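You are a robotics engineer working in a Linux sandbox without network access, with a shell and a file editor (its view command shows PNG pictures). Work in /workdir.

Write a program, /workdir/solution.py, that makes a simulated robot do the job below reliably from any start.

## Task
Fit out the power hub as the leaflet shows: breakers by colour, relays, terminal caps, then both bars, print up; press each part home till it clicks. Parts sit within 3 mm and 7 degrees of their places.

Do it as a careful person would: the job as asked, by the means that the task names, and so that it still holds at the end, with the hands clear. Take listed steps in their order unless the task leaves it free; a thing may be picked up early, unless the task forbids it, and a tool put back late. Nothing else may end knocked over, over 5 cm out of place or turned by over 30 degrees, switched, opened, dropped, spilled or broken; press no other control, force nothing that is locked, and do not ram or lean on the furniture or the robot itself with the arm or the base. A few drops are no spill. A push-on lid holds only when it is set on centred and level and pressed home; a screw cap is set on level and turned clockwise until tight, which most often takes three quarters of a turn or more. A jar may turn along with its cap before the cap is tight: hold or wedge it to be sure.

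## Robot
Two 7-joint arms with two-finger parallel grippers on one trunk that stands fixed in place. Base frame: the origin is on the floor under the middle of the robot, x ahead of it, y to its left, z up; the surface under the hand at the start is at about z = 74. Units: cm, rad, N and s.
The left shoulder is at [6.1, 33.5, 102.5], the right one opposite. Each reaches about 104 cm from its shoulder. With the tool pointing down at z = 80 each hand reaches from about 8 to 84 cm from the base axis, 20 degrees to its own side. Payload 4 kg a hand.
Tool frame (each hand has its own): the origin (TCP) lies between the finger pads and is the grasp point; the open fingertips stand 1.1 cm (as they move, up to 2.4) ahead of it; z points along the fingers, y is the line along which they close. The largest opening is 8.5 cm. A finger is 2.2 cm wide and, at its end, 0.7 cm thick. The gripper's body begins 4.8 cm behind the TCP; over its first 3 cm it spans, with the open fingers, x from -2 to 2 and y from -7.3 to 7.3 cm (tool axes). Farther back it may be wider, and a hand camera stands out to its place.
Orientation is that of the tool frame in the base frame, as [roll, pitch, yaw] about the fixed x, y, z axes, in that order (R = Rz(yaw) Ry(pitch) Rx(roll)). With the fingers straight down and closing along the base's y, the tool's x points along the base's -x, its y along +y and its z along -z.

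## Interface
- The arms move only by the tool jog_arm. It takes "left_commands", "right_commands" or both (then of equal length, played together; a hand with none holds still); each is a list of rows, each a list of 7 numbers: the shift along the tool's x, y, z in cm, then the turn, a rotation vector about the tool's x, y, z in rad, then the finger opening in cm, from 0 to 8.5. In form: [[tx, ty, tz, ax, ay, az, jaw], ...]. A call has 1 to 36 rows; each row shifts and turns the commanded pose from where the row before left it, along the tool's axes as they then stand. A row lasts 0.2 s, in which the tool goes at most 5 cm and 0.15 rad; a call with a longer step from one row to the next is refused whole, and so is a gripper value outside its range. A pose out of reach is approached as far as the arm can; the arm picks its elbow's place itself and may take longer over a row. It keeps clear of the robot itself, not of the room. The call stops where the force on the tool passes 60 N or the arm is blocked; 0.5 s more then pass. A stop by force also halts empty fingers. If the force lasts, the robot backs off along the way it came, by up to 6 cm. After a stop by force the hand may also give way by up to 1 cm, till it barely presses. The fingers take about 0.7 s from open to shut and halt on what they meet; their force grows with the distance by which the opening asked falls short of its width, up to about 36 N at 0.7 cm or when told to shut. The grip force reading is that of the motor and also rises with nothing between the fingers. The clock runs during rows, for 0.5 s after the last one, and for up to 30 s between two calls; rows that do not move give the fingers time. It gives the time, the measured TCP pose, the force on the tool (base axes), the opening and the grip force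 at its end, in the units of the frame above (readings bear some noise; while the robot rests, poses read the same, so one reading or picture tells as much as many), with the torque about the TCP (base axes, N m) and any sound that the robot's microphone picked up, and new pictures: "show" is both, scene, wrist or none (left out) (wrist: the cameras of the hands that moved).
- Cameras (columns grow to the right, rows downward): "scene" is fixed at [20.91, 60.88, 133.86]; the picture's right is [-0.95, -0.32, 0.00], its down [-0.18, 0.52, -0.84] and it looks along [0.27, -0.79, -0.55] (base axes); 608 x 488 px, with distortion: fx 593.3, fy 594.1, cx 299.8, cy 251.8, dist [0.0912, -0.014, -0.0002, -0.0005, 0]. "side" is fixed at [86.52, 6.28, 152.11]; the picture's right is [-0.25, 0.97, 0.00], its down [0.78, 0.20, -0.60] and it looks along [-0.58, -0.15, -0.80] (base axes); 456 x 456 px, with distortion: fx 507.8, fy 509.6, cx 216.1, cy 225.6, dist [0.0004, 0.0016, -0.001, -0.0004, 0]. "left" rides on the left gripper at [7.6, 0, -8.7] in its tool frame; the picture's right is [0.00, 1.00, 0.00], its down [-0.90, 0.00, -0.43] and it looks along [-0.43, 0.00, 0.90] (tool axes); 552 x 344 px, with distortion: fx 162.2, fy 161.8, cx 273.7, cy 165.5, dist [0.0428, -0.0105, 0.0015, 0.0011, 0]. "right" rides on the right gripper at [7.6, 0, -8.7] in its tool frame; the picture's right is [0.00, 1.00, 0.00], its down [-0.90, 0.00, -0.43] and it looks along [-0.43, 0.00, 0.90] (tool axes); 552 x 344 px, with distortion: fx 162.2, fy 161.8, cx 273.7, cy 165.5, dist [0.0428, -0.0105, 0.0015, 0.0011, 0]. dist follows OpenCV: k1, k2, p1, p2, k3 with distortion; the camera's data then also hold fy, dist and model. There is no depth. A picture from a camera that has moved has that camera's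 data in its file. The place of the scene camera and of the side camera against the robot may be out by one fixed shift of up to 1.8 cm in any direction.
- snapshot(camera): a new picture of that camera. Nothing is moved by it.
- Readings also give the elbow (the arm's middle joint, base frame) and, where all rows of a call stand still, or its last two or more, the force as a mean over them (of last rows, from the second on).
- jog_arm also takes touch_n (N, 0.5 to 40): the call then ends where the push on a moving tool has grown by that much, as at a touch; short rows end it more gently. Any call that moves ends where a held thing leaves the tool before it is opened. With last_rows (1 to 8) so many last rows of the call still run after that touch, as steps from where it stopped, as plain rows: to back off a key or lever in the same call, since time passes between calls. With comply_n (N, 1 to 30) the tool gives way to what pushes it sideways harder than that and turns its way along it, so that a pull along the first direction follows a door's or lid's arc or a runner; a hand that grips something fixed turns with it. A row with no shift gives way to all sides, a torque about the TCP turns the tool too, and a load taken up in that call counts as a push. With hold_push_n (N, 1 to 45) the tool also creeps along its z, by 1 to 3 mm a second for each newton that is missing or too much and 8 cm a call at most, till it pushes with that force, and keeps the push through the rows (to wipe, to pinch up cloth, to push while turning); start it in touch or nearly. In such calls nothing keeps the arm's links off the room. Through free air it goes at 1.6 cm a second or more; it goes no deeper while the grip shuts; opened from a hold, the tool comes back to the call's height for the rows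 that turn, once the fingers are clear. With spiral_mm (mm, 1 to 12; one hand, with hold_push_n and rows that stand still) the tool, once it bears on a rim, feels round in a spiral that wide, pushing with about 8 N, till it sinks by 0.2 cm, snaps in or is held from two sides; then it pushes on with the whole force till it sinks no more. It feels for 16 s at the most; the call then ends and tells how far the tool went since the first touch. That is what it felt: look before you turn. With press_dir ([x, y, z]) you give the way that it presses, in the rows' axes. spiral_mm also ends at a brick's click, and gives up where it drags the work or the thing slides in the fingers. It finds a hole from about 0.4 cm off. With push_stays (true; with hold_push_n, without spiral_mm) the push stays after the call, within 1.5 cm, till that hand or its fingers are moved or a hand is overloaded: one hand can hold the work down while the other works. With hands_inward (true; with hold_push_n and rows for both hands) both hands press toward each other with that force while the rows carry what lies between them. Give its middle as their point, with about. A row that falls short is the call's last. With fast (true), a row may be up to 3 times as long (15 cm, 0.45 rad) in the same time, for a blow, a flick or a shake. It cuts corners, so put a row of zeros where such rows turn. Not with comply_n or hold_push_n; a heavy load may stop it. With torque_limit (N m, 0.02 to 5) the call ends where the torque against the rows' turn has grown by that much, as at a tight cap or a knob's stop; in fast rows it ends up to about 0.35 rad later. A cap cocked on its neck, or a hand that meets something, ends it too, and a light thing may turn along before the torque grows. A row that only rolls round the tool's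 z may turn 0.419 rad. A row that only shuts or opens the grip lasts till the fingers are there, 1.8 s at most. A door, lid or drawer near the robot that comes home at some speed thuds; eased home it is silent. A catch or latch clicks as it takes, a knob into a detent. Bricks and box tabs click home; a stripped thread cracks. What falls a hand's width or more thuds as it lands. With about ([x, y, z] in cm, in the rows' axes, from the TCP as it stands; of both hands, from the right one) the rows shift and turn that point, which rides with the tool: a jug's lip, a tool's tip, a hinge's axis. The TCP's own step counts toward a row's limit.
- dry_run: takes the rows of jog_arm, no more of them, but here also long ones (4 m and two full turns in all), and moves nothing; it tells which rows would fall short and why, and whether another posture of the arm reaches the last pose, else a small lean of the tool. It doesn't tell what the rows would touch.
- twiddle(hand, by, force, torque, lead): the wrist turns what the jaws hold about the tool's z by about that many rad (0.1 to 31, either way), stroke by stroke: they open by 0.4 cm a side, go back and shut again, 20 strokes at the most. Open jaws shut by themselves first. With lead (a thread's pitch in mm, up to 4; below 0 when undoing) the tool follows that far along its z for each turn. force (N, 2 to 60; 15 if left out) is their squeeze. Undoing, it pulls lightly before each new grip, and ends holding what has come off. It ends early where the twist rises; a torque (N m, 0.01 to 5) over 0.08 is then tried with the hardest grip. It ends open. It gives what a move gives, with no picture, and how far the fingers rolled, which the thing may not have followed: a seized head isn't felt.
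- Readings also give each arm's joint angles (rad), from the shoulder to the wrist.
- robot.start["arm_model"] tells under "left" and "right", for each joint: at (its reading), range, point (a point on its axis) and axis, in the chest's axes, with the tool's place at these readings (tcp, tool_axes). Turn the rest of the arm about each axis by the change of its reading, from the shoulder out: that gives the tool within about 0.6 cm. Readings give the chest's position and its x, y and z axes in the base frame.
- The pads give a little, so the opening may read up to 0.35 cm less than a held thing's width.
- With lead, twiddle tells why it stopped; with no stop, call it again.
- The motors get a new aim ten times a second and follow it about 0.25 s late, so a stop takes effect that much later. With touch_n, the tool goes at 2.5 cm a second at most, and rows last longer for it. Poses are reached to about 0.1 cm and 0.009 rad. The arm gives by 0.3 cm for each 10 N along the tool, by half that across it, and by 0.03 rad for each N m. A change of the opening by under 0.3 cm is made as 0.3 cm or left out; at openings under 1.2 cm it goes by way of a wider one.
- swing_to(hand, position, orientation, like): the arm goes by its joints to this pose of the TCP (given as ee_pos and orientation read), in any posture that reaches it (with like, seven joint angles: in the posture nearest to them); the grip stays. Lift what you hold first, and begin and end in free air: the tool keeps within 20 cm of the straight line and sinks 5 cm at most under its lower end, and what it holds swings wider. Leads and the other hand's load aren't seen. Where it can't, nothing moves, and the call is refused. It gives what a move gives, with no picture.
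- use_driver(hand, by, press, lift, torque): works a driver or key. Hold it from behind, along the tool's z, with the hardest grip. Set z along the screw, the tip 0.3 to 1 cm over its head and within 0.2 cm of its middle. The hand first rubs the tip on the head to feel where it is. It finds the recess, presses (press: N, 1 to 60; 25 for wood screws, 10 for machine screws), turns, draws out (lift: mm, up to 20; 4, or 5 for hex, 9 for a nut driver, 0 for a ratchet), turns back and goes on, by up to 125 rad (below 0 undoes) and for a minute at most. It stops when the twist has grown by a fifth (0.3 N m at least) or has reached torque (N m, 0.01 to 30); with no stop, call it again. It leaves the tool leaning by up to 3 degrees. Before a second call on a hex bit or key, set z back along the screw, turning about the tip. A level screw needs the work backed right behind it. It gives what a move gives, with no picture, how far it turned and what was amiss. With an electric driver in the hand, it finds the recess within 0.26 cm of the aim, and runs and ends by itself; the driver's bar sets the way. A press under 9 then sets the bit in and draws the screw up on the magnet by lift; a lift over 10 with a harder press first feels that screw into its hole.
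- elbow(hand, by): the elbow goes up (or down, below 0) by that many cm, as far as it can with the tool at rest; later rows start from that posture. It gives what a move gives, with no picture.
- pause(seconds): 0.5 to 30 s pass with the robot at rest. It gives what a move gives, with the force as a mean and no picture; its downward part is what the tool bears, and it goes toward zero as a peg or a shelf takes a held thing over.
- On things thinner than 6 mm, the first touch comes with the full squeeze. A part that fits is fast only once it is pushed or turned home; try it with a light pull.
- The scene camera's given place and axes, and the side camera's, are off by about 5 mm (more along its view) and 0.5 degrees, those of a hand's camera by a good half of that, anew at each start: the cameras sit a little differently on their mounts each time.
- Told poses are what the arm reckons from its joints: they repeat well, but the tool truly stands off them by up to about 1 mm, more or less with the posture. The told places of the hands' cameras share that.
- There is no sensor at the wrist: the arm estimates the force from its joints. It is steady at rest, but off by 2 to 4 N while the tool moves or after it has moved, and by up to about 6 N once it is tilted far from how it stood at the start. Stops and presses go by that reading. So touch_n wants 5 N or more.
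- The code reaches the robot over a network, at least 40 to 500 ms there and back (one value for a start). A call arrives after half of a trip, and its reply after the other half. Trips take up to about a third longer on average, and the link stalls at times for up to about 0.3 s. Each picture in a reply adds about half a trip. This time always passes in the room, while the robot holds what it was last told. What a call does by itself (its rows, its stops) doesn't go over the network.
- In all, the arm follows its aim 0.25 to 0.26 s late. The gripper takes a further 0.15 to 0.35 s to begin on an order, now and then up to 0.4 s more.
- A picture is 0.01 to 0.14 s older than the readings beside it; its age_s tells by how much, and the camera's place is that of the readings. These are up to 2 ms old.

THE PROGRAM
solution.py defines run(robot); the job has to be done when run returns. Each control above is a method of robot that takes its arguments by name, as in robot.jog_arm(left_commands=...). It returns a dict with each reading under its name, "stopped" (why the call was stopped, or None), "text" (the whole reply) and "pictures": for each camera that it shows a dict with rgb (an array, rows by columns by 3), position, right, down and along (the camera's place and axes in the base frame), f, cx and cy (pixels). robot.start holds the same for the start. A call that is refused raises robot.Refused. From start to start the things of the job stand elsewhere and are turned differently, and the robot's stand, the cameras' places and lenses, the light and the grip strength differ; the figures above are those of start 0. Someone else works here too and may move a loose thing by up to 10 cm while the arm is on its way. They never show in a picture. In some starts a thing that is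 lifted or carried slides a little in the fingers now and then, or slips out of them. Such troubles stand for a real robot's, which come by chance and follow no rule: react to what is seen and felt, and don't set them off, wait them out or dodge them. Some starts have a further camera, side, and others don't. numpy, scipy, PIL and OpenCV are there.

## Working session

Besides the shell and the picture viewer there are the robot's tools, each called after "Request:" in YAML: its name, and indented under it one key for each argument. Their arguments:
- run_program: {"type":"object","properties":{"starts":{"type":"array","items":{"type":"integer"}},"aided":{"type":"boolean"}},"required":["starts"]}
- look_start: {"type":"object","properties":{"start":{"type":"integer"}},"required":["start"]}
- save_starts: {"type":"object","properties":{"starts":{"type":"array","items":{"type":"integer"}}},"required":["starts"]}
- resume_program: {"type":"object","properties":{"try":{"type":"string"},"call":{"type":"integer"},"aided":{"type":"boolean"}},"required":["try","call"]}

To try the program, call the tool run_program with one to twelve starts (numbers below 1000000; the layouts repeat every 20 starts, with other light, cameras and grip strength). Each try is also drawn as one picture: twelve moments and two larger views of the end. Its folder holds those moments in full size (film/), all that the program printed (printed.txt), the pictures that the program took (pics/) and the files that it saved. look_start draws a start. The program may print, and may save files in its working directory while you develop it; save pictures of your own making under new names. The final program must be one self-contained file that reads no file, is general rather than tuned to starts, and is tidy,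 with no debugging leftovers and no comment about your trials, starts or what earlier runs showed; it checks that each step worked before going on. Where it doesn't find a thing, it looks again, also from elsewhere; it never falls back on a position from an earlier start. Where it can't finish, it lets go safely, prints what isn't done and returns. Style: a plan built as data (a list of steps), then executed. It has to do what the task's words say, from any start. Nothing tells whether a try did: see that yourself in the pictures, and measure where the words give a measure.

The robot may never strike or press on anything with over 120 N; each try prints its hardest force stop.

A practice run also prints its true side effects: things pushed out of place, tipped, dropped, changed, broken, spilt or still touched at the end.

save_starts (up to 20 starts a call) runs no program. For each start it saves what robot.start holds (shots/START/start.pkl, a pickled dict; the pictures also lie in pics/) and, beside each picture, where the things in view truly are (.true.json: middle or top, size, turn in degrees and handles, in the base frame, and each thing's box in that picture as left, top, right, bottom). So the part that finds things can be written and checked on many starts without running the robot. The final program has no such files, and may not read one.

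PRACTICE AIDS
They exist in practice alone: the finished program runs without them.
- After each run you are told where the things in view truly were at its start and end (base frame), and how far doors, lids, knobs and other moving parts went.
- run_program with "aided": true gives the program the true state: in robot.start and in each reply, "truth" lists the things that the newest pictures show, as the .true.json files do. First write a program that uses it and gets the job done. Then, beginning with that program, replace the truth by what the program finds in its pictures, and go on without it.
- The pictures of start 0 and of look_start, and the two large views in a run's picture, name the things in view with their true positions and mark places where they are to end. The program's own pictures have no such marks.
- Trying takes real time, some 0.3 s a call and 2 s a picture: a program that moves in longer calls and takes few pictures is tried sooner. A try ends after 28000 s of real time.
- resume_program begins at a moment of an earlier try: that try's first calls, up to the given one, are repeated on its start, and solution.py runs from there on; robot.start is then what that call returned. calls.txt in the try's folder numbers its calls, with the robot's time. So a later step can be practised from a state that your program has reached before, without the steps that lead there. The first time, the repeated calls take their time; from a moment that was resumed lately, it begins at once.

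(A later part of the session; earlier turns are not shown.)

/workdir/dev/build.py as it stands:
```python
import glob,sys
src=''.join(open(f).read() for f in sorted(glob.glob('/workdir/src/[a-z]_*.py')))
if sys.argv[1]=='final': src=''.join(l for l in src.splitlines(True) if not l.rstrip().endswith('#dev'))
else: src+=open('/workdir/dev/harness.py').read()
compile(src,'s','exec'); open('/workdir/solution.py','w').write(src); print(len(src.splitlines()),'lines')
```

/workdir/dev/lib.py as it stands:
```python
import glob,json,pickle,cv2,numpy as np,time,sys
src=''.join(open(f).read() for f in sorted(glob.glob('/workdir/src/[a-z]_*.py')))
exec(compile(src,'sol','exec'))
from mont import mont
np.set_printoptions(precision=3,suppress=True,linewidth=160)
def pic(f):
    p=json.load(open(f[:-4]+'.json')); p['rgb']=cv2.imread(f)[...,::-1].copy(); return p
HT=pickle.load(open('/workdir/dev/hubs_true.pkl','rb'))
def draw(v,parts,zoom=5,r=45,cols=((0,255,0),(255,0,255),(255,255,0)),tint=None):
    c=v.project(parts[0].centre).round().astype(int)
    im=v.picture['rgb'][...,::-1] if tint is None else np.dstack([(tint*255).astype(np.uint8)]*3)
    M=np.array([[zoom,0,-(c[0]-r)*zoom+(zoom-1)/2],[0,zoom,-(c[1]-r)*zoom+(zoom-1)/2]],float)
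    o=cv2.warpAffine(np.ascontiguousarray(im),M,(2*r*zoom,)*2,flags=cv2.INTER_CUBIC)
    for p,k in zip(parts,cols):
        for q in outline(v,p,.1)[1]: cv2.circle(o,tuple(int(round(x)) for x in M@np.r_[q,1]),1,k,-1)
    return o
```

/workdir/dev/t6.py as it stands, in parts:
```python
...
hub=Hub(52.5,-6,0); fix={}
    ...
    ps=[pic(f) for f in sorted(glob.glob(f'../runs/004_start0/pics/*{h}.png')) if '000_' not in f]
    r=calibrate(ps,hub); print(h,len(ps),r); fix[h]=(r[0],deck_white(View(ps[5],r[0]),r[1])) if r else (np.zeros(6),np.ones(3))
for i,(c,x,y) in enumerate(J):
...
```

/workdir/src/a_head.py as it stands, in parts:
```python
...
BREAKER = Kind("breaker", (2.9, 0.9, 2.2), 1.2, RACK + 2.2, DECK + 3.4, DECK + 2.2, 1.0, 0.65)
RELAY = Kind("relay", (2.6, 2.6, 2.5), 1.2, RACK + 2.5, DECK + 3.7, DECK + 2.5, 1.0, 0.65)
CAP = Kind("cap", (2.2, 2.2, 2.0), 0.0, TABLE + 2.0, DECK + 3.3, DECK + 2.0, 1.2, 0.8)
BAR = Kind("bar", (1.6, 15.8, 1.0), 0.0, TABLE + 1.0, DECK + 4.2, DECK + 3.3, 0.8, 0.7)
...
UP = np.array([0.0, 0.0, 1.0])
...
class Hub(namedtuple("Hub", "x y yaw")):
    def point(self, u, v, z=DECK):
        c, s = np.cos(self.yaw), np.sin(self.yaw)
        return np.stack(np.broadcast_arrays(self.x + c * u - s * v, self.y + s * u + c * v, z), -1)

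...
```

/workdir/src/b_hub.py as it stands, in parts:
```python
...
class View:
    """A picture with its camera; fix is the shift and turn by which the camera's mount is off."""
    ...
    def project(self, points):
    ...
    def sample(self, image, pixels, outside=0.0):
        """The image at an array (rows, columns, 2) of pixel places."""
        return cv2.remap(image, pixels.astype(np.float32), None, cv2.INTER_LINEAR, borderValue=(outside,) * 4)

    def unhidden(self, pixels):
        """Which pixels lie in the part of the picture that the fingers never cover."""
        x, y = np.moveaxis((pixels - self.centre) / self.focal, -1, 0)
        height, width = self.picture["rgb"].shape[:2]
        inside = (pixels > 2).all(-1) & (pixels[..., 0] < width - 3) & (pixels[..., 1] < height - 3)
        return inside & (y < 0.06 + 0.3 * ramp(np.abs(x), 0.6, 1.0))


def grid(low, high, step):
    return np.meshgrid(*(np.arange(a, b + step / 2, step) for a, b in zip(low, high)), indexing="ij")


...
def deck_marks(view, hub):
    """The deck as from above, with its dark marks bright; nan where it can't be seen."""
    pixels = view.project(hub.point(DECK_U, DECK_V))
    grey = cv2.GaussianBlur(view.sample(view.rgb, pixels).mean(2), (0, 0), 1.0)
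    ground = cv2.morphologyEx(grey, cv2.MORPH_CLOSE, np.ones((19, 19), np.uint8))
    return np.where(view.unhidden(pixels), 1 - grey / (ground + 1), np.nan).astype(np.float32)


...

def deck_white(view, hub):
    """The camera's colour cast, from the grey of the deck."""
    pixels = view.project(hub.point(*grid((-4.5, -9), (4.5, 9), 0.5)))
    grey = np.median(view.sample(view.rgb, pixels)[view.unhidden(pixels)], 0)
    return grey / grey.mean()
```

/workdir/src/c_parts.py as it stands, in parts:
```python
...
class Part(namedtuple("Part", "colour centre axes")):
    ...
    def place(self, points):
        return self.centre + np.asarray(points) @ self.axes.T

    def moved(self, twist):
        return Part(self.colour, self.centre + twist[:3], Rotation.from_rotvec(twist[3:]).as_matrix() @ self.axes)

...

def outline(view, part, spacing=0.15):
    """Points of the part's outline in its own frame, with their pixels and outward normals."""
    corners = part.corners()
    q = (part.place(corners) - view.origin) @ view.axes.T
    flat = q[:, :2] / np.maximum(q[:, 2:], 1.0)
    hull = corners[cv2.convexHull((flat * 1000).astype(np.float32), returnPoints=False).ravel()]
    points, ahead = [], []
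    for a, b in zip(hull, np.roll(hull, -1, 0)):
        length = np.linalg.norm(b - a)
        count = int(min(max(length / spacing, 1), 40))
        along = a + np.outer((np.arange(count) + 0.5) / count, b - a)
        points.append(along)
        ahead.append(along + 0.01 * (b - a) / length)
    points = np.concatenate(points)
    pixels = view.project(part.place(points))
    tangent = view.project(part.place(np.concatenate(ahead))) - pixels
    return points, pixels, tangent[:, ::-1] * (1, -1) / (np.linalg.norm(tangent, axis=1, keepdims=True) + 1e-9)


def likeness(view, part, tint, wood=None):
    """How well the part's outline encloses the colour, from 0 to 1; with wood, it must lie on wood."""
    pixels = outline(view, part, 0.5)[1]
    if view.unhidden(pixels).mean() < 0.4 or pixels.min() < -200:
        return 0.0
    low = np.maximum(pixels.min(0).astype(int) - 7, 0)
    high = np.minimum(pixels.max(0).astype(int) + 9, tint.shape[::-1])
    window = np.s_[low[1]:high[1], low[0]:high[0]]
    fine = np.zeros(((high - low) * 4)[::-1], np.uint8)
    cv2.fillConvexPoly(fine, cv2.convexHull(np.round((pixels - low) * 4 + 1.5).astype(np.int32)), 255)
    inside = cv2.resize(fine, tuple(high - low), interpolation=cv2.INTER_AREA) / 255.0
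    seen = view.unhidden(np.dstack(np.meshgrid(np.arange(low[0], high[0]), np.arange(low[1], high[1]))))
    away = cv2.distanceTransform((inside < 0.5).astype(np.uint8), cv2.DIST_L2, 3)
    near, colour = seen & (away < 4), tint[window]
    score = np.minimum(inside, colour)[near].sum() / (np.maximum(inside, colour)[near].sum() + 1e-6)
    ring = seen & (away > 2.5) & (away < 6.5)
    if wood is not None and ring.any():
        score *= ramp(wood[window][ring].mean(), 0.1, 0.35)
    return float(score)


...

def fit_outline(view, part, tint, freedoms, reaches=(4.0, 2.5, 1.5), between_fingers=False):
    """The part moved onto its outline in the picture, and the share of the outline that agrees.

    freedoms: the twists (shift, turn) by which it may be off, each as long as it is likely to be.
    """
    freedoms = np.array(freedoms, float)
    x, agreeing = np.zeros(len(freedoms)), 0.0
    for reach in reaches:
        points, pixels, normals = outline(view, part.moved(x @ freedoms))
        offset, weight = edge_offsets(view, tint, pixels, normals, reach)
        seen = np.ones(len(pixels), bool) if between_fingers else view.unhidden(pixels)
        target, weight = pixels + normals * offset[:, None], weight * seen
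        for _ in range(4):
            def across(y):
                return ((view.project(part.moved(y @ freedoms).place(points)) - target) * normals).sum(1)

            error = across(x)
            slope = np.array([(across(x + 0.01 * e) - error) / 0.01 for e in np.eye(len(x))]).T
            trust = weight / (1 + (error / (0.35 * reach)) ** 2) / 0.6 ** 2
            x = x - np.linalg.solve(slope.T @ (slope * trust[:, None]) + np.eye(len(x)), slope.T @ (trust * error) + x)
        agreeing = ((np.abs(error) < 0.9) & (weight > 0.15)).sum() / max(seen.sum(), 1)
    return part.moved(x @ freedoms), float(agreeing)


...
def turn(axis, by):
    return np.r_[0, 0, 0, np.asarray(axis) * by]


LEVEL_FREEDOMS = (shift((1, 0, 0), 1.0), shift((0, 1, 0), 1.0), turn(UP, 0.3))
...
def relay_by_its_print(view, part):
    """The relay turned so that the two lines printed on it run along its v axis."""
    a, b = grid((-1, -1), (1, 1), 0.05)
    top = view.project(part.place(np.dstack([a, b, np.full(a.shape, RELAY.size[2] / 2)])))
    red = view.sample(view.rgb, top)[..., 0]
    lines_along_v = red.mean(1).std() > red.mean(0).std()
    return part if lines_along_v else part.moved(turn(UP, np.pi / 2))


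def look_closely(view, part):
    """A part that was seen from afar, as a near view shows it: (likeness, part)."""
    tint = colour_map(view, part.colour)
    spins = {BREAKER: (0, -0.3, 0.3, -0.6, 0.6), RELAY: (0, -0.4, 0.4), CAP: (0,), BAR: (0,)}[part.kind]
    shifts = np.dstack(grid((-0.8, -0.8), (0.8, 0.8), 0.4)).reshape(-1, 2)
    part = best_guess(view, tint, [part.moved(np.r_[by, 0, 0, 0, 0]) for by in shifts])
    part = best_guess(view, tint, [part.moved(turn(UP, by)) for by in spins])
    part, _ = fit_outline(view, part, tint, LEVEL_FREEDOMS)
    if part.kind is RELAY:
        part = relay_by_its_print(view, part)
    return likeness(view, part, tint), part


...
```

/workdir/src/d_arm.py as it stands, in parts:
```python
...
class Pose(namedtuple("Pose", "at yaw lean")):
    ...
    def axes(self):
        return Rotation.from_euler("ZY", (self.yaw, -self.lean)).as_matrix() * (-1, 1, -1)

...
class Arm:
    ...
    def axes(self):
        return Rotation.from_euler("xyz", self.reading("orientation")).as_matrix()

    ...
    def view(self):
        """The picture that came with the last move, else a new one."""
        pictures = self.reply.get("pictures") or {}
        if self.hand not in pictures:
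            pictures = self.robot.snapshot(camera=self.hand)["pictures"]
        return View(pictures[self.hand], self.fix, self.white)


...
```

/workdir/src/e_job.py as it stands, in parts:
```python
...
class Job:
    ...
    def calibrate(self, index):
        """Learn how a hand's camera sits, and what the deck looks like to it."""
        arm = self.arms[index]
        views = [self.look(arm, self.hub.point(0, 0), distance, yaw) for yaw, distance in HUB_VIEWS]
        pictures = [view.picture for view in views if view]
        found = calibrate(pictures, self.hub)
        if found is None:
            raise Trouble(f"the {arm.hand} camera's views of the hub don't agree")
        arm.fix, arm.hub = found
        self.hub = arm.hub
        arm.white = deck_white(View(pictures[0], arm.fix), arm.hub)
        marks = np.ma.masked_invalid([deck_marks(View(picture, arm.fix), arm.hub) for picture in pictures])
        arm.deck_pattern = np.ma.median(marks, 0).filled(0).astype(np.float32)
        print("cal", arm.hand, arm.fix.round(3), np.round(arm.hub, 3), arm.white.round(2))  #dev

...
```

View /workdir/v/a.png

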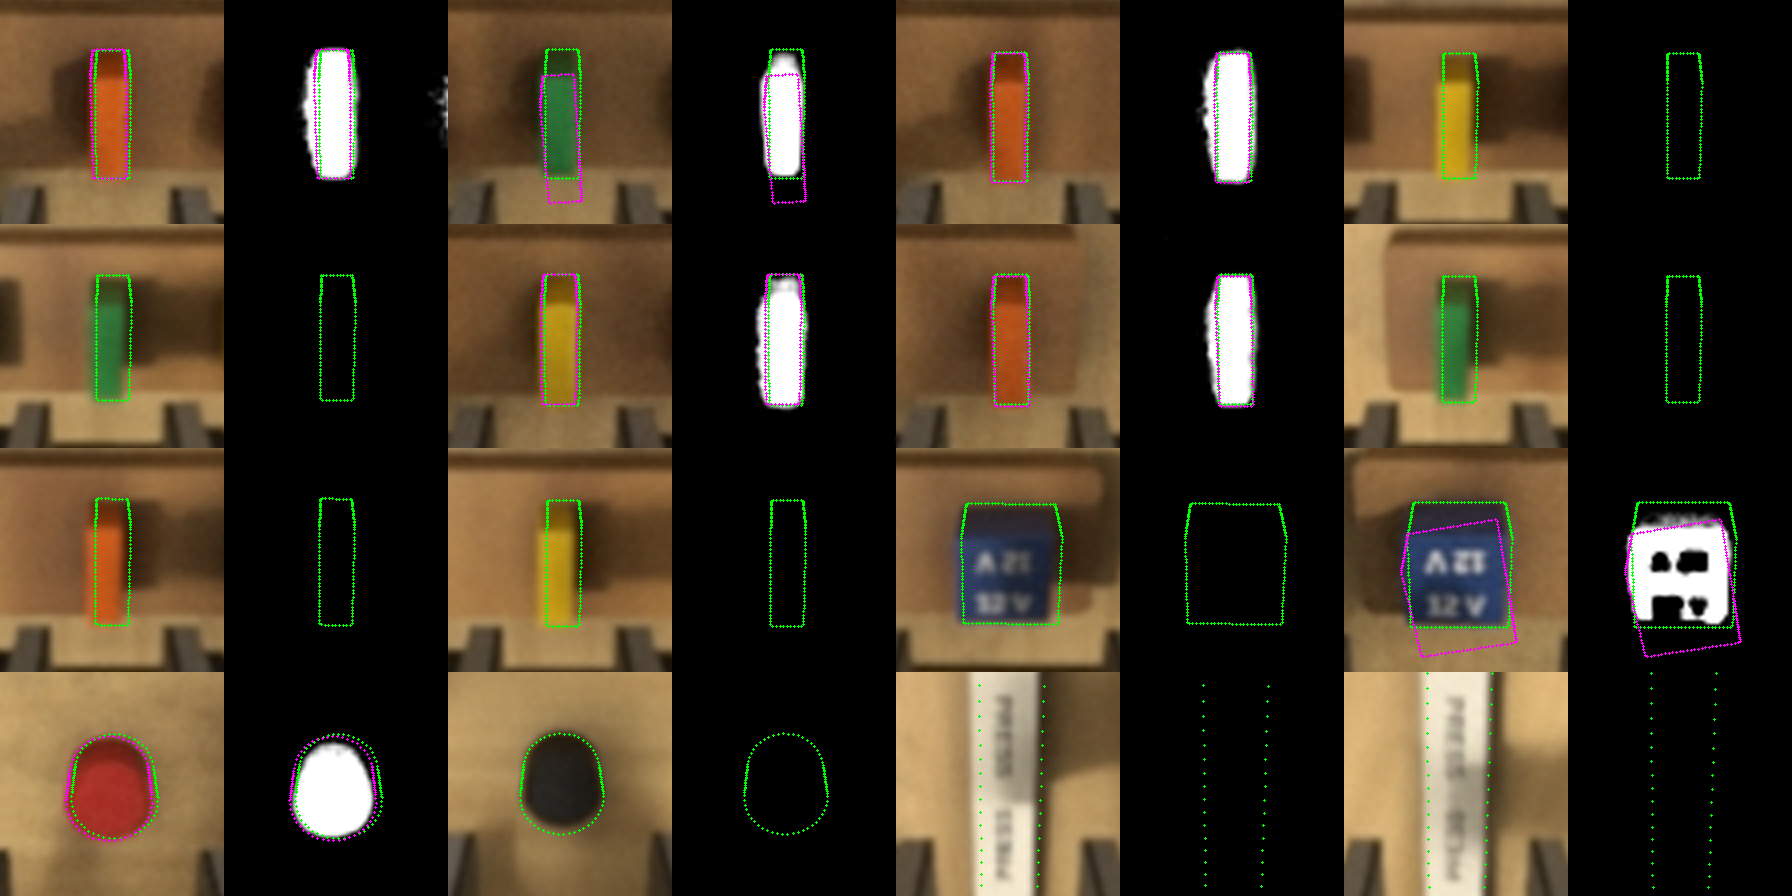

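```bash
cd /workdir; python3 - <<'E'
s=open('src/c_parts.py').read()
s=s.replace('''def outline(view, part, spacing=0.15):
    """Points of the part's outline in its own frame, with their pixels and outward normals."""
    corners = part.corners()
''','''def outline(view, part, spacing=0.15, corners=None):
    """Points of the part's outline in its own frame, with their pixels and outward normals."""
    corners = part.corners() if corners is None else corners
''')
s=s.replace('''def likeness(view''','''def edges(view, part):
    """As outline, with the rim of the face that is uppermost, which light and shade seldom blur."""
    corners, up = part.corners(), np.round(part.axes[2] / np.abs(part.axes[2]).max() * 0.501)
    face = corners[corners @ up > (corners @ up).max() - 0.01]
    rims = [outline(view, part)] + ([outline(view, part, corners=face)] if len(face) >= 4 else [])
    return [np.concatenate(column) for column in zip(*rims)]


def likeness(view''')
s=s.replace("points, pixels, normals = outline(view, part.moved(x @ freedoms))","points, pixels, normals = edges(view, part.moved(x @ freedoms))")
s=s.replace('''def fit_outline(''','''def search_edges(view, part, tint, shifts, turns):
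    """The part after that shift and turn which lay its edges best on the picture's."""
    best = (-1.0, part)
    for twist in turns:
        turned = part.moved(twist)
        points, _, normals = edges(view, turned)
        pixels = view.project(turned.place(points) + shifts[:, None])
        inner, outer = pixels - 1.3 * normals, pixels + 1.3 * normals
        change = np.linalg.norm(view.sample(view.rgb, inner) - view.sample(view.rgb, outer), axis=2)
        merit = np.sqrt(np.minimum(change, 90)) * (0.25 + view.sample(tint, pixels - 2.0 * normals))
        facing = np.stack([np.clip(normals @ way, 0, 1) ** 2 for way in ((1, 0), (-1, 0), (0, 1), (0, -1))], 1)
        score = np.log(merit @ facing / (facing.sum(0) + 1e-6) + 0.5).sum(1)
        if score.max() > best[0]:
            best = (score.max(), turned._replace(centre=turned.centre + shifts[score.argmax()]))
    return best[1]


def fit_outline(''')
a=s.index("    spins = {BREAKER"); b=s.index("    if part.kind is RELAY:\n        part = relay_by")
s=s[:a]+'''    most, step = {BREAKER: (0.6, 0.06), RELAY: (0.8, 0.08), CAP: (0.0, 1.0), BAR: (0.12, 0.015)}[part.kind]
    shifts = np.dstack(grid((-1.2, -1.2), (1.2, 1.2), 0.1)).reshape(-1, 2) @ np.eye(2, 3)
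    part = search_edges(view, part, tint, shifts, [turn(UP, by) for by in np.arange(-most, most + 0.001, step)])
    part, _ = fit_outline(view, part, tint, LEVEL_FREEDOMS, (1.5, 1.5))
'''+s[b:]
open('src/c_parts.py','w').write(s)
s=open('src/b_hub.py').read()
a=s.index("def deck_white")
s=s[:a]+'''def deck_white(views, hub):
    """The camera's colour cast, from the grey of the deck."""
    pixels = [view.project(hub.point(*grid((-4.5, -9), (4.5, 9), 0.5))) for view in views]
    grey = np.median(np.concatenate([view.sample(view.rgb, at)[view.unhidden(at)] for view, at in zip(views, pixels)]), 0)
    return grey / grey.mean()
'''
open('src/b_hub.py','w').write(s)
s=open('src/e_job.py').read()
s=s.replace('''        arm.white = deck_white(View(pictures[0], arm.fix), arm.hub)
        marks = np.ma.masked_invalid([deck_marks(View(picture, arm.fix), arm.hub) for picture in pictures])
''','''        views = [View(picture, arm.fix) for picture in pictures]
        arm.white = deck_white(views, arm.hub)
        marks = np.ma.masked_invalid([deck_marks(view, arm.hub) for view in views])
''')
open('src/e_job.py','w').write(s)
E
cd dev; sed -i 's/deck_white(View(ps\[5\],r\[0\]),r\[1\])/deck_white([View(p,r[0]) for p in ps],r[1])/' t6.py; python3 t6.py
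```

```text
left 0 None
right 17 (array([-0.139,  0.094, -0.506,  0.001, -0.   ,  0.001]), Hub(x=np.float64(52.3672492320485), y=np.float64(-5.9967534515921495), yaw=np.float64(0.0011418413927858152)))
orange 0.74 [ 0.1  -0.02  0.  ] -0.1 0.19
green 0.81 [ 0.08 -0.05  0.  ] 1.0 0.2
orange 0.75 [0.06 0.01 0.  ] -0.5 0.21
yellow 0.79 [-0.16 -0.09  0.  ] -1.4 0.2
green 0.79 [-0.18 -0.07  0.  ] -0.6 0.21
yellow 0.76 [ 0.08 -0.02  0.  ] -0.3 0.21
orange 0.79 [0.02 0.05 0.  ] 1.3 0.21
green 0.81 [-0.16 -0.05  0.  ] 0.0 0.2
orange 0.78 [-0.24 -0.06  0.  ] -1.7 0.21
yellow 0.81 [-0.21 -0.05  0.  ] -0.7 0.19
blue 0.6 [-0.18 -0.05  0.  ] 89.7 0.24
blue 0.64 [ 0.1  -0.08  0.  ] -0.3 0.24
red 0.79 [ 0.06 -0.14  0.  ] 11.8 0.02
black 0.64 [-0.1   0.01  0.  ] 14.8 0.02
white 0.94 [-0.19 -0.    0.  ] 0.2 0.27
white 0.93 [-0.1  -0.01  0.  ] 0.3 0.27
```

View /workdir/v/a.png

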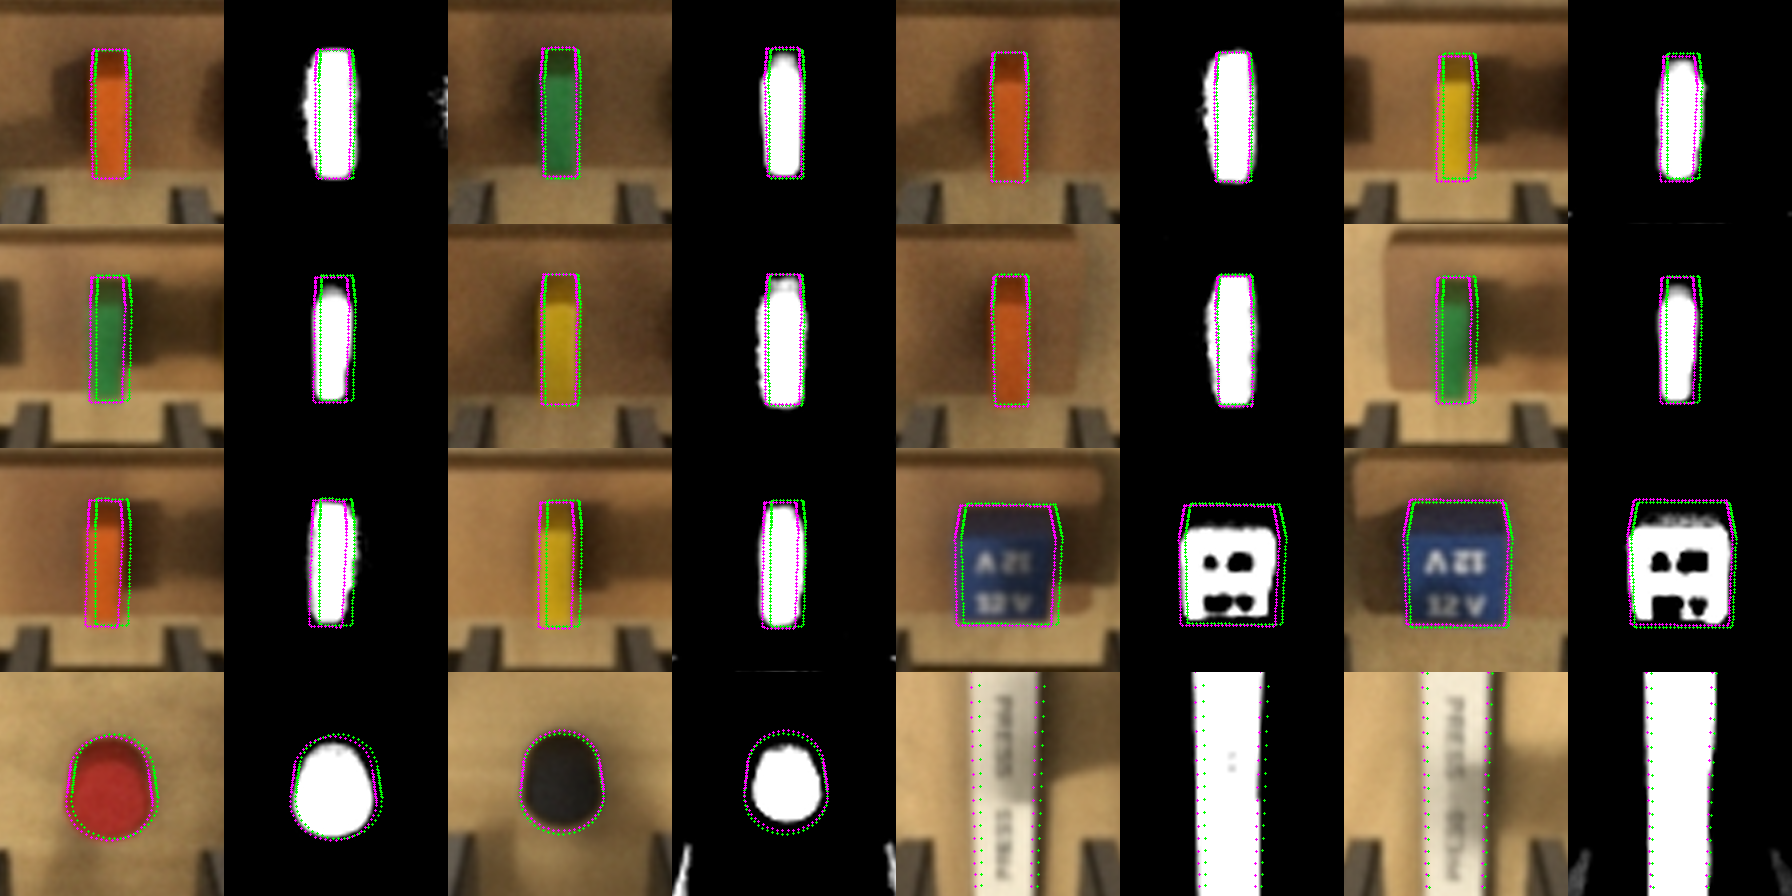

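```bash
cd /workdir; python3 - <<'E'
s=open('src/c_parts.py').read()
a=s.index("    a, b = grid((-1, -1), (1, 1), 0.05)"); b=s.index("def look_closely")
s=s[:a]+'''    across, along = grid((-0.1, -0.9), (0.1, 0.9), 0.05)
    strip = np.dstack([across, along, np.full(along.shape, RELAY.size[2] / 2)])
    return min((part, part.moved(turn(UP, np.pi / 2))),
               key=lambda relay: view.sample(view.rgb, view.project(relay.place(strip))).mean())


'''+s[b:]
open('src/c_parts.py','w').write(s)
E
cd dev; python3 t6.py | grep blue; python3 build.py dev
```

```text
blue 0.6 [-0.18 -0.05  0.  ] -0.3 0.21
blue 0.64 [ 0.1  -0.08  0.  ] -0.3 0.21
1105 lines
```

Request:
run_program:
  starts: [0]
  aided: true

```text
start 0: the program ran to its end; ended at 387 s after 192 calls; force stops 0; side effects: none; picture: runs/009_start0/film.png
truly, at the start (base frame, cm): relay middle [55.6, 17.1, 76.5], turned 1.0 degrees; relay middle [54.0, -27.3, 76.5], turned 0.0 degrees; orange breaker middle [46.0, 16.9, 76.4], turned 1.0 degrees; green breaker middle [36.4, -27.3, 76.4], turned 0.0 degrees; orange breaker middle [34.0, 16.7, 76.4], turned 1.0 degrees; yellow breaker middle [44.4, -27.3, 76.4], turned 0.0 degrees; green breaker middle [32.4, -27.3, 76.4], turned 0.0 degrees; yellow breaker middle [38.0, 16.8, 76.4], turned 1.0 degrees; orange breaker middle [48.4, -27.3, 76.4], turned 0.0 degrees; green breaker middle [42.0, 16.9, 76.4], turned 1.0 degrees; orange breaker middle [50.0, 17.0, 76.4], turned 1.0 degrees; yellow breaker middle [40.4, -27.3, 76.4], turned 0.0 degrees; black terminal cap middle [32.1, -16.9, 75.0], turned 157.0 degrees; retaining bar middle [33.6, -3.8, 74.5], turned -70.0 degrees; red terminal cap middle [35.6, 9.2, 75.0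], turned -86.0 degrees; retaining bar middle [40.9, -8.6, 74.5], turned -97.0 degrees
truly, at the end (base frame, cm): relay middle [55.5, 0.2, 77.9], turned 90.0 degrees; relay middle [53.7, -27.3, 76.6], turned 0.0 degrees; orange breaker middle [49.5, -9.8, 77.7], turned 90.0 degrees; green breaker middle [49.5, -7.4, 77.7], turned 91.0 degrees; orange breaker middle [55.5, -12.2, 77.7], turned 90.0 degrees; yellow breaker middle [49.5, -12.2, 77.7], turned 90.0 degrees; green breaker middle [49.5, -14.6, 77.7], turned 90.0 degrees; yellow breaker middle [55.5, -14.6, 77.7], turned 89.0 degrees; orange breaker middle [55.5, -7.4, 77.7], turned 90.0 degrees; green breaker middle [55.5, -9.8, 77.7], turned 90.0 degrees; orange breaker middle [49.5, -5.0, 77.7], turned 90.0 degrees; yellow breaker middle [55.5, -5.0, 77.7], turned 90.0 degrees; black terminal cap middle [32.1, -16.9, 75.0], turned 157.0 degrees; retaining bar middle [33.6, -3.8, 74.5], turned -70.0 degrees; red terminal cap middle [35.6, 9.2, 75.0], turned -86.0 degrees; retaining bar middle [40.9, -8.6, 74.5], turned -97.0 degrees
aw 90.4
    T 166 relay [55.5, 17.0, 76.6] 1.0 0 tcp [55.58, 17.06, 84.38]
  look left 0.76 moved [ 0.02 -0.07  0.  ] 1.0 at [55.57 17.02 77.15] yaw 91.4
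    T 167 relay [55.5, 17.0, 76.6] 1.0 0 tcp [55.49, 17.1, 82.24]
    T 168 relay [55.5, 17.0, 76.6] 1.0 0 tcp [55.65, 16.98, 79.78]
    T 169 relay [55.5, 17.0, 76.6] 1.0 0 tcp [55.54, 17.01, 79.91]
    T 170 relay [55.5, 17.0, 76.6] 1.0 0 tcp [55.55, 17.02, 79.81]
  grip gap 2.59 off [-0.02 -0.    0.01] F [-2.53 -0.05  0.42] lean -0.0 yaw 0.02>1.57 cost 0.3
    T 171 relay [55.5, 17.0, 78.6] 1.0 0 tcp [55.57, 16.96, 81.88]
    T 172 relay [55.4, 0.1, 80.0] 90.0 1 tcp [55.33, 0.28, 83.2]
  held 0.75 shift [-0.03 -0.06  0.23] turn [ 0.    -0.009 -0.001] marks 10/11 [-0.    0.06] 0.001
    T 173 relay [55.5, 0.1, 79.6] 90.0 1 tcp [55.54, 0.18, 82.88]
    T 174 relay [55.5, 0.2, 79.6] 90.0 0 tcp [55.45, 0.26, 82.84]
    T 175 relay [55.5, 0.2, 78.8] 90.0 0 tcp [55.53, 0.33, 82.05]
  lead (0, 0) lag 0.16 off [0.07 0.09] F [0.62 0.59 3.36]
    T 176 relay [55.5, 0.2, 78.8] 90.0 0 tcp [55.51, 0.34, 82.06]
    T 177 relay [55.4, 0.2, 78.9] 90.0 0 tcp [55.42, 0.27, 83.89]
    T 178 relay [55.4, 0.2, 78.9] 90.0 0 tcp [55.57, 0.22, 83.71]
    T 179 relay [55.6, 0.2, 78.4] 90.0 3 tcp [55.81, 0.19, 82.59]
    T 180 relay [55.6, 0.2, 78.3] 90.0 5 tcp [55.93, 0.21, 82.55]
    T 181 relay [55.7, 0.2, 78.2] 90.0 7 tcp [56.02, 0.2, 82.36]
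    T 182 relay [55.7, 0.2, 78.2] 90.0 7 tcp [56.02, 0.2, 82.35]
    T 183 relay [55.7, 0.2, 78.2] 90.0 7 tcp [56.02, 0.2, 82.35]
    T 184 relay [55.7, 0.2, 78.1] 90.0 7 tcp [56.01, 0.2, 82.33]
    T 185 relay [55.6, 0.2, 77.9] 90.0 1 tcp [55.76, 0.2, 82.09]
  press 0.49/15 0.45/21 0.26/27 0.25/33 0.25/39 0.23/42 -0.01/43 ['snap']  lean -0.00 off [0.23 0.01]
    T 186 relay [55.5, 0.2, 77.9] 90.0 0 tcp [55.53, 0.21, 84.22]
== Seat(colour='blue', u=-3.0, v=6.2)
    T 188 relay [53.7, -27.3, 76.6] 0.0 0 tcp [53.89, -27.43, 84.43]
  look right 0.60 moved [-0.16 -0.08  0.  ] 88.3 at [ 53.64 -27.42  77.15] yaw 87.5
    T 189 relay [53.7, -27.3, 76.6] 0.0 0 tcp [53.67, -27.45, 84.23]
  look right 0.73 moved [0.06 0.07 0.  ] 2.0 at [ 53.69 -27.35  77.15] yaw 89.5
    T 190 relay [53.7, -27.3, 76.6] 0.0 0 tcp [53.61, -27.43, 84.35]
  look right 0.26 moved [-0.16  0.08  0.  ] -1.3 at [ 53.53 -27.27  77.15] yaw 88.1
Could not fit the blue relay at 6.2 in the near row: the blue part isn't where it was
    
    T 191 relay [53.7, -27.3, 76.6] 0.0 0 tcp [53.61, -27.43, 84.35]
calls 192 clock 386.8
```

```bash
cd /workdir; grep -v '^    T' runs/009_start0/printed.txt | cut -c1-250; grep '^    T' runs/009_start0/printed.txt | sed -n 1,32p
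```

```text
hub Hub(x=np.float64(52.43922058831731), y=np.float64(-6.095696218425555), yaw=np.float64(-0.002605716007272132)) 28
  close Hub(x=np.float64(52.410531669867375), y=np.float64(-6.046760701682162), yaw=np.float64(-0.0042687367295583195)) 28
cal left [ 0.103  0.035  0.471 -0.002  0.002  0.001] [ 5.2511e+01 -5.9970e+00 -3.0000e-03] [1.03 1.01 0.96]
loose [('orange', np.float64(0.82), 34.0, 16.7, 88), ('orange', np.float64(0.57), 48.1, -27.1, 91), ('green', np.float64(0.51), 36.3, -27.5, 92), ('green', np.float64(0.51), 32.3, -28.2, 92), ('yellow', np.float64(0.58), 44.2, -27.1, 89), ('yellow', 
cal right [-0.116  0.089 -0.507  0.002  0.     0.   ] [ 5.2376e+01 -6.0000e+00  1.0000e-03] [1.04 1.01 0.95]
loose [('orange', np.float64(0.82), 34.0, 16.7, 88), ('black', np.float64(0.54), 24.8, 2.2, -2), ('black', np.float64(0.57), 24.6, 9.6, 14), ('black', np.float64(0.28), 45.5, -12.8, -2), ('black', np.float64(0.45), 21.6, 8.1, 0), ('white', np.float64
== Seat(colour='orange', u=-3.0, v=1.0)
  look right 0.80 moved [-0.15 -0.04  0.  ] 1.0 at [49.85 16.94 77.  ] yaw 90.6
  grip gap 0.93 off [ 0.04  0.02 -0.01] F [ 2.39 -0.26  0.06] lean -0.0 yaw -1.56>0.00 cost 5.8
  held 0.72 shift [0.07 0.01 0.09] turn [-0.     0.003  0.005] marks 11/12 [0.02 0.03] 0.001
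  lead (0, 0) lag 0.13 off [ 0.02 -0.04] F [3.12 0.93 1.48]
  press 0.10/10 -0.00/17 ['snap']  lean -0.00 off [-0.02  0.02]
== Seat(colour='green', u=-3.0, v=-1.4)
  look right 0.82 moved [ 0.1  -0.02  0.  ] -1.2 at [ 36.3  -27.36  77.  ] yaw 91.2
  grip gap 0.89 off [ 0.08 -0.    0.02] F [0.38 0.79 0.82] lean -0.0 yaw -1.55>0.00 cost 2.4
  held 0.41 shift [ 0.07 -0.02  0.05] turn [-0.     0.002 -0.   ] marks 11/11 [-0.01  0.02] 0.001
  lead (0, 0) lag -0.00 off [0.03 0.06] F [-0.02 -0.06  0.75]
  press 0.10/8 0.01/17 ['snap']  lean -0.00 off [-0.02  0.04]
== Seat(colour='orange', u=-3.0, v=-3.8)
  look right 0.78 moved [-0.2  -0.03  0.  ] -0.0 at [45.81 16.87 77.  ] yaw 89.3
  grip gap 0.93 off [ 0.04 -0.06  0.05] F [-0.26  0.78  1.07] lean -0.0 yaw -1.58>0.00 cost 3.3
  held 0.64 shift [0.09 0.   0.1 ] turn [-0.     0.002  0.001] marks 7/8 [0.03 0.  ] -0.007
  lead (0, 0) lag 0.02 off [ 0.01 -0.03] F [ 2.42 -1.    1.85]
  press 0.09/8 -0.00/17 ['snap']  lean -0.00 off [0.03 0.01]
== Seat(colour='yellow', u=-3.0, v=-6.2)
  look right 0.80 moved [-0.01  0.04  0.  ] -1.0 at [ 44.23 -27.38  77.  ] yaw 88.2
  grip gap 0.93 off [ 0.03 -0.05  0.06] F [ 0.62 -0.02  0.39] lean -0.0 yaw -1.60>0.00 cost 2.4
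  held 0.75 shift [0.1  0.02 0.09] turn [-0.     0.003  0.003] marks 10/13 [-0.02  0.  ] -0.002
  lead (0, 0) lag 0.00 off [ 0.08 -0.03] F [1.24 0.22 1.02]
  press -0.00/7 ['snap']  lean -0.00 off [0.04 0.02]
== Seat(colour='green', u=-3.0, v=-8.6)
  look right 0.84 moved [-0.01 -0.04  0.  ] -2.2 at [ 32.23 -27.36  77.  ] yaw 90.1
  grip gap 0.93 off [-0.01  0.04  0.03] F [0.52 0.05 0.99] lean -0.0 yaw -1.57>0.00 cost 5.0
  held 0.41 shift [0.1  0.02 0.04] turn [0.    0.001 0.001] marks 10/15 [0.01 0.01] 0.000
  lead (0, 0) lag 0.01 off [0.02 0.01] F [0.26 1.98 0.98]
  press 0.01/7 ['snap']  lean -0.00 off [-0.    0.03]
== Seat(colour='yellow', u=3.0, v=1.0)
  look right 0.82 moved [-0.09  0.01  0.  ] -1.0 at [ 40.18 -27.38  77.  ] yaw 89.0
  grip gap 0.89 off [-0.04  0.02 -0.01] F [-0.28  1.43  0.7 ] lean -0.0 yaw -1.59>0.00 cost 5.0
  held 0.88 shift [0.05 0.01 0.08] turn [0.    0.003 0.   ] marks 23/26 [0.02 0.01] -0.002
  lead (0, 0) lag 0.03 off [ 0.09 -0.03] F [1.71 0.33 0.77]
  press 0.10/8 0.01/15 ['snap']  lean -0.00 off [0.  0.1]
== Seat(colour='orange', u=3.0, v=-1.4)
  look right 0.78 moved [-0.22  0.    0.  ] -2.0 at [ 48.03 -27.37  77.  ] yaw 88.7
  grip gap 0.93 off [ 0.04 -0.03  0.01] F [0.61 0.03 0.02] lean -0.0 yaw -1.59>0.00 cost 2.4
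  held 0.70 shift [0.1  0.01 0.12] turn [0.    0.    0.002] marks 23/27 [-0.01  0.  ] -0.001
  lead (0, 0) lag -0.08 off [ 0.02 -0.01] F [2.76 1.26 1.04]
  press -0.02/7 ['snap']  lean -0.00 off [0.03 0.04]
== Seat(colour='green', u=3.0, v=-3.8)
  look right 0.89 moved [-0.18 -0.05  0.  ] -3.2 at [41.83 16.81 77.  ] yaw 89.7
  grip gap 0.93 off [-0.04 -0.02  0.02] F [-0.24  1.28  1.73] lean -0.0 yaw -1.58>0.00 cost 3.3
  held 0.46 shift [0.15 0.05 0.06] turn [-0.     0.001  0.   ] marks 19/26 [-0.01 -0.  ] -0.002
  lead (0, 0) lag 0.07 off [0.02 0.  ] F [0.46 0.57 0.51]
  press 0.10/8 0.02/16 ['snap']  lean -0.00 off [0.01 0.09]
== Seat(colour='orange', u=3.0, v=-6.2)
  look right 0.82 moved [-0.19  0.04  0.  ] 0.6 at [33.83 16.7  77.  ] yaw 88.9
  grip gap 0.93 off [-0.03 -0.06 -0.02] F [0.75 0.64 0.52] lean -0.0 yaw -1.59>0.00 cost 3.3
  held 0.56 shift [ 0.1  -0.02  0.1 ] turn [0.    0.002 0.   ] marks 21/24 [0.02 0.02] -0.000
  lead (0, 0) lag 0.04 off [ 0.02 -0.05] F [ 1.71 -0.6   0.15]
  press 0.10/8 -0.00/17 ['snap']  lean -0.00 off [-0.    0.01]
== Seat(colour='yellow', u=3.0, v=-8.6)
  look right 0.82 moved [-0.22 -0.08  0.  ] -1.0 at [37.79 16.74 77.  ] yaw 90.0
  grip gap 0.93 off [-0.02  0.01 -0.06] F [1.33 0.55 0.9 ] lean -0.0 yaw -1.57>0.00 cost 5.8
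  held 0.76 shift [0.11 0.03 0.1 ] turn [ 0.     0.002 -0.   ] marks 20/25 [-0.02  0.01] -0.001
  lead (0, 0) lag -0.00 off [ 0.05 -0.07] F [ 3.12  1.24 -0.3 ]
  press 0.10/8 -0.02/17 ['snap']  lean -0.00 off [-0.04  0.02]
== Seat(colour='blue', u=3.0, v=6.2)
  look left 0.75 moved [-0.2   0.09  0.  ] 86.7 at [55.54 17.09 77.15] yaw 90.4
  look left 0.76 moved [ 0.02 -0.07  0.  ] 1.0 at [55.57 17.02 77.15] yaw 91.4
  grip gap 2.59 off [-0.02 -0.    0.01] F [-2.53 -0.05  0.42] lean -0.0 yaw 0.02>1.57 cost 0.3
  held 0.75 shift [-0.03 -0.06  0.23] turn [ 0.    -0.009 -0.001] marks 10/11 [-0.    0.06] 0.001
  lead (0, 0) lag 0.16 off [0.07 0.09] F [0.62 0.59 3.36]
  press 0.49/15 0.45/21 0.26/27 0.25/33 0.25/39 0.23/42 -0.01/43 ['snap']  lean -0.00 off [0.23 0.01]
== Seat(colour='blue', u=-3.0, v=6.2)
  look right 0.60 moved [-0.16 -0.08  0.  ] 88.3 at [ 53.64 -27.42  77.15] yaw 87.5
  look right 0.73 moved [0.06 0.07 0.  ] 2.0 at [ 53.69 -27.35  77.15] yaw 89.5
  look right 0.26 moved [-0.16  0.08  0.  ] -1.3 at [ 53.53 -27.27  77.15] yaw 88.1
Could not fit the blue relay at 6.2 in the near row: the blue part isn't where it was
    
calls 192 clock 386.8
    T 17 orange breaker [50.0, 17.0, 76.4] 1.0 0 tcp [50.22, 17.05, 83.82]
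    T 18 orange breaker [50.0, 17.0, 76.4] 1.0 0 tcp [49.84, 16.88, 81.99]
    T 19 orange breaker [50.0, 17.0, 76.4] 1.0 0 tcp [49.89, 16.96, 79.48]
    T 20 orange breaker [49.9, 17.0, 76.4] 0.0 1 tcp [49.89, 16.96, 79.49]
    T 21 orange breaker [49.9, 17.0, 78.4] 0.0 1 tcp [49.89, 16.92, 81.55]
    T 22 orange breaker [49.4, -5.0, 79.9] 90.0 1 tcp [49.37, -5.04, 83.03]
    T 23 orange breaker [49.5, -4.9, 79.3] 90.0 1 tcp [49.48, -4.9, 82.38]
    T 24 orange breaker [49.4, -5.0, 79.3] 90.0 1 tcp [49.4, -5.05, 82.37]
    T 25 orange breaker [49.5, -4.9, 79.3] 90.0 1 tcp [49.48, -4.9, 82.37]
    T 26 orange breaker [49.4, -5.1, 79.3] 90.0 1 tcp [49.39, -5.09, 82.37]
    T 27 orange breaker [49.5, -5.0, 78.4] 90.0 1 tcp [49.45, -5.02, 81.56]
    T 28 orange breaker [49.5, -5.0, 78.5] 90.0 1 tcp [49.45, -5.03, 81.57]
    T 29 orange breaker [49.5, -5.0, 77.8] 89.0 0 tcp [49.41, -4.97, 83.45]
    T 30 orange breaker [49.5, -5.0, 77.8] 89.0 0 tcp [49.39, -4.99, 83.41]
    T 31 orange breaker [49.5, -5.0, 77.8] 90.0 0 tcp [49.4, -4.99, 81.9]
    T 32 orange breaker [49.5, -5.0, 77.7] 90.0 0 tcp [49.36, -4.98, 81.8]
    T 33 orange breaker [49.5, -5.0, 77.7] 90.0 0 tcp [49.43, -5.04, 83.9]
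    T 34 green breaker [36.4, -27.3, 76.4] 0.0 0 tcp [36.19, -27.29, 84.04]
    T 35 green breaker [36.4, -27.3, 76.4] 0.0 0 tcp [36.19, -27.41, 81.95]
    T 36 green breaker [36.4, -27.3, 76.4] 0.0 0 tcp [36.29, -27.35, 79.53]
    T 37 green breaker [36.4, -27.3, 76.4] 1.0 1 tcp [36.38, -27.36, 79.52]
    T 38 green breaker [36.3, -27.3, 78.4] 1.0 1 tcp [36.35, -27.31, 81.55]
    T 39 green breaker [49.5, -7.5, 80.0] 90.0 1 tcp [49.46, -7.52, 83.07]
    T 40 green breaker [49.4, -7.4, 79.2] 90.0 1 tcp [49.46, -7.33, 82.31]
    T 41 green breaker [49.5, -7.4, 79.3] 90.0 1 tcp [49.46, -7.33, 82.42]
    T 42 green breaker [49.4, -7.5, 79.3] 90.0 1 tcp [49.39, -7.48, 82.45]
    T 43 green breaker [49.5, -7.4, 79.2] 90.0 1 tcp [49.46, -7.32, 82.32]
    T 44 green breaker [49.5, -7.4, 78.3] 90.0 1 tcp [49.47, -7.32, 81.42]
    T 45 green breaker [49.5, -7.4, 77.8] 91.0 0 tcp [49.47, -7.35, 83.2]
    T 46 green breaker [49.5, -7.4, 77.8] 91.0 0 tcp [49.35, -7.4, 83.4]
    T 47 green breaker [49.5, -7.4, 77.8] 91.0 1 tcp [49.36, -7.32, 81.9]
    T 48 green breaker [49.5, -7.4, 77.7] 91.0 0 tcp [49.36, -7.36, 81.81]
```

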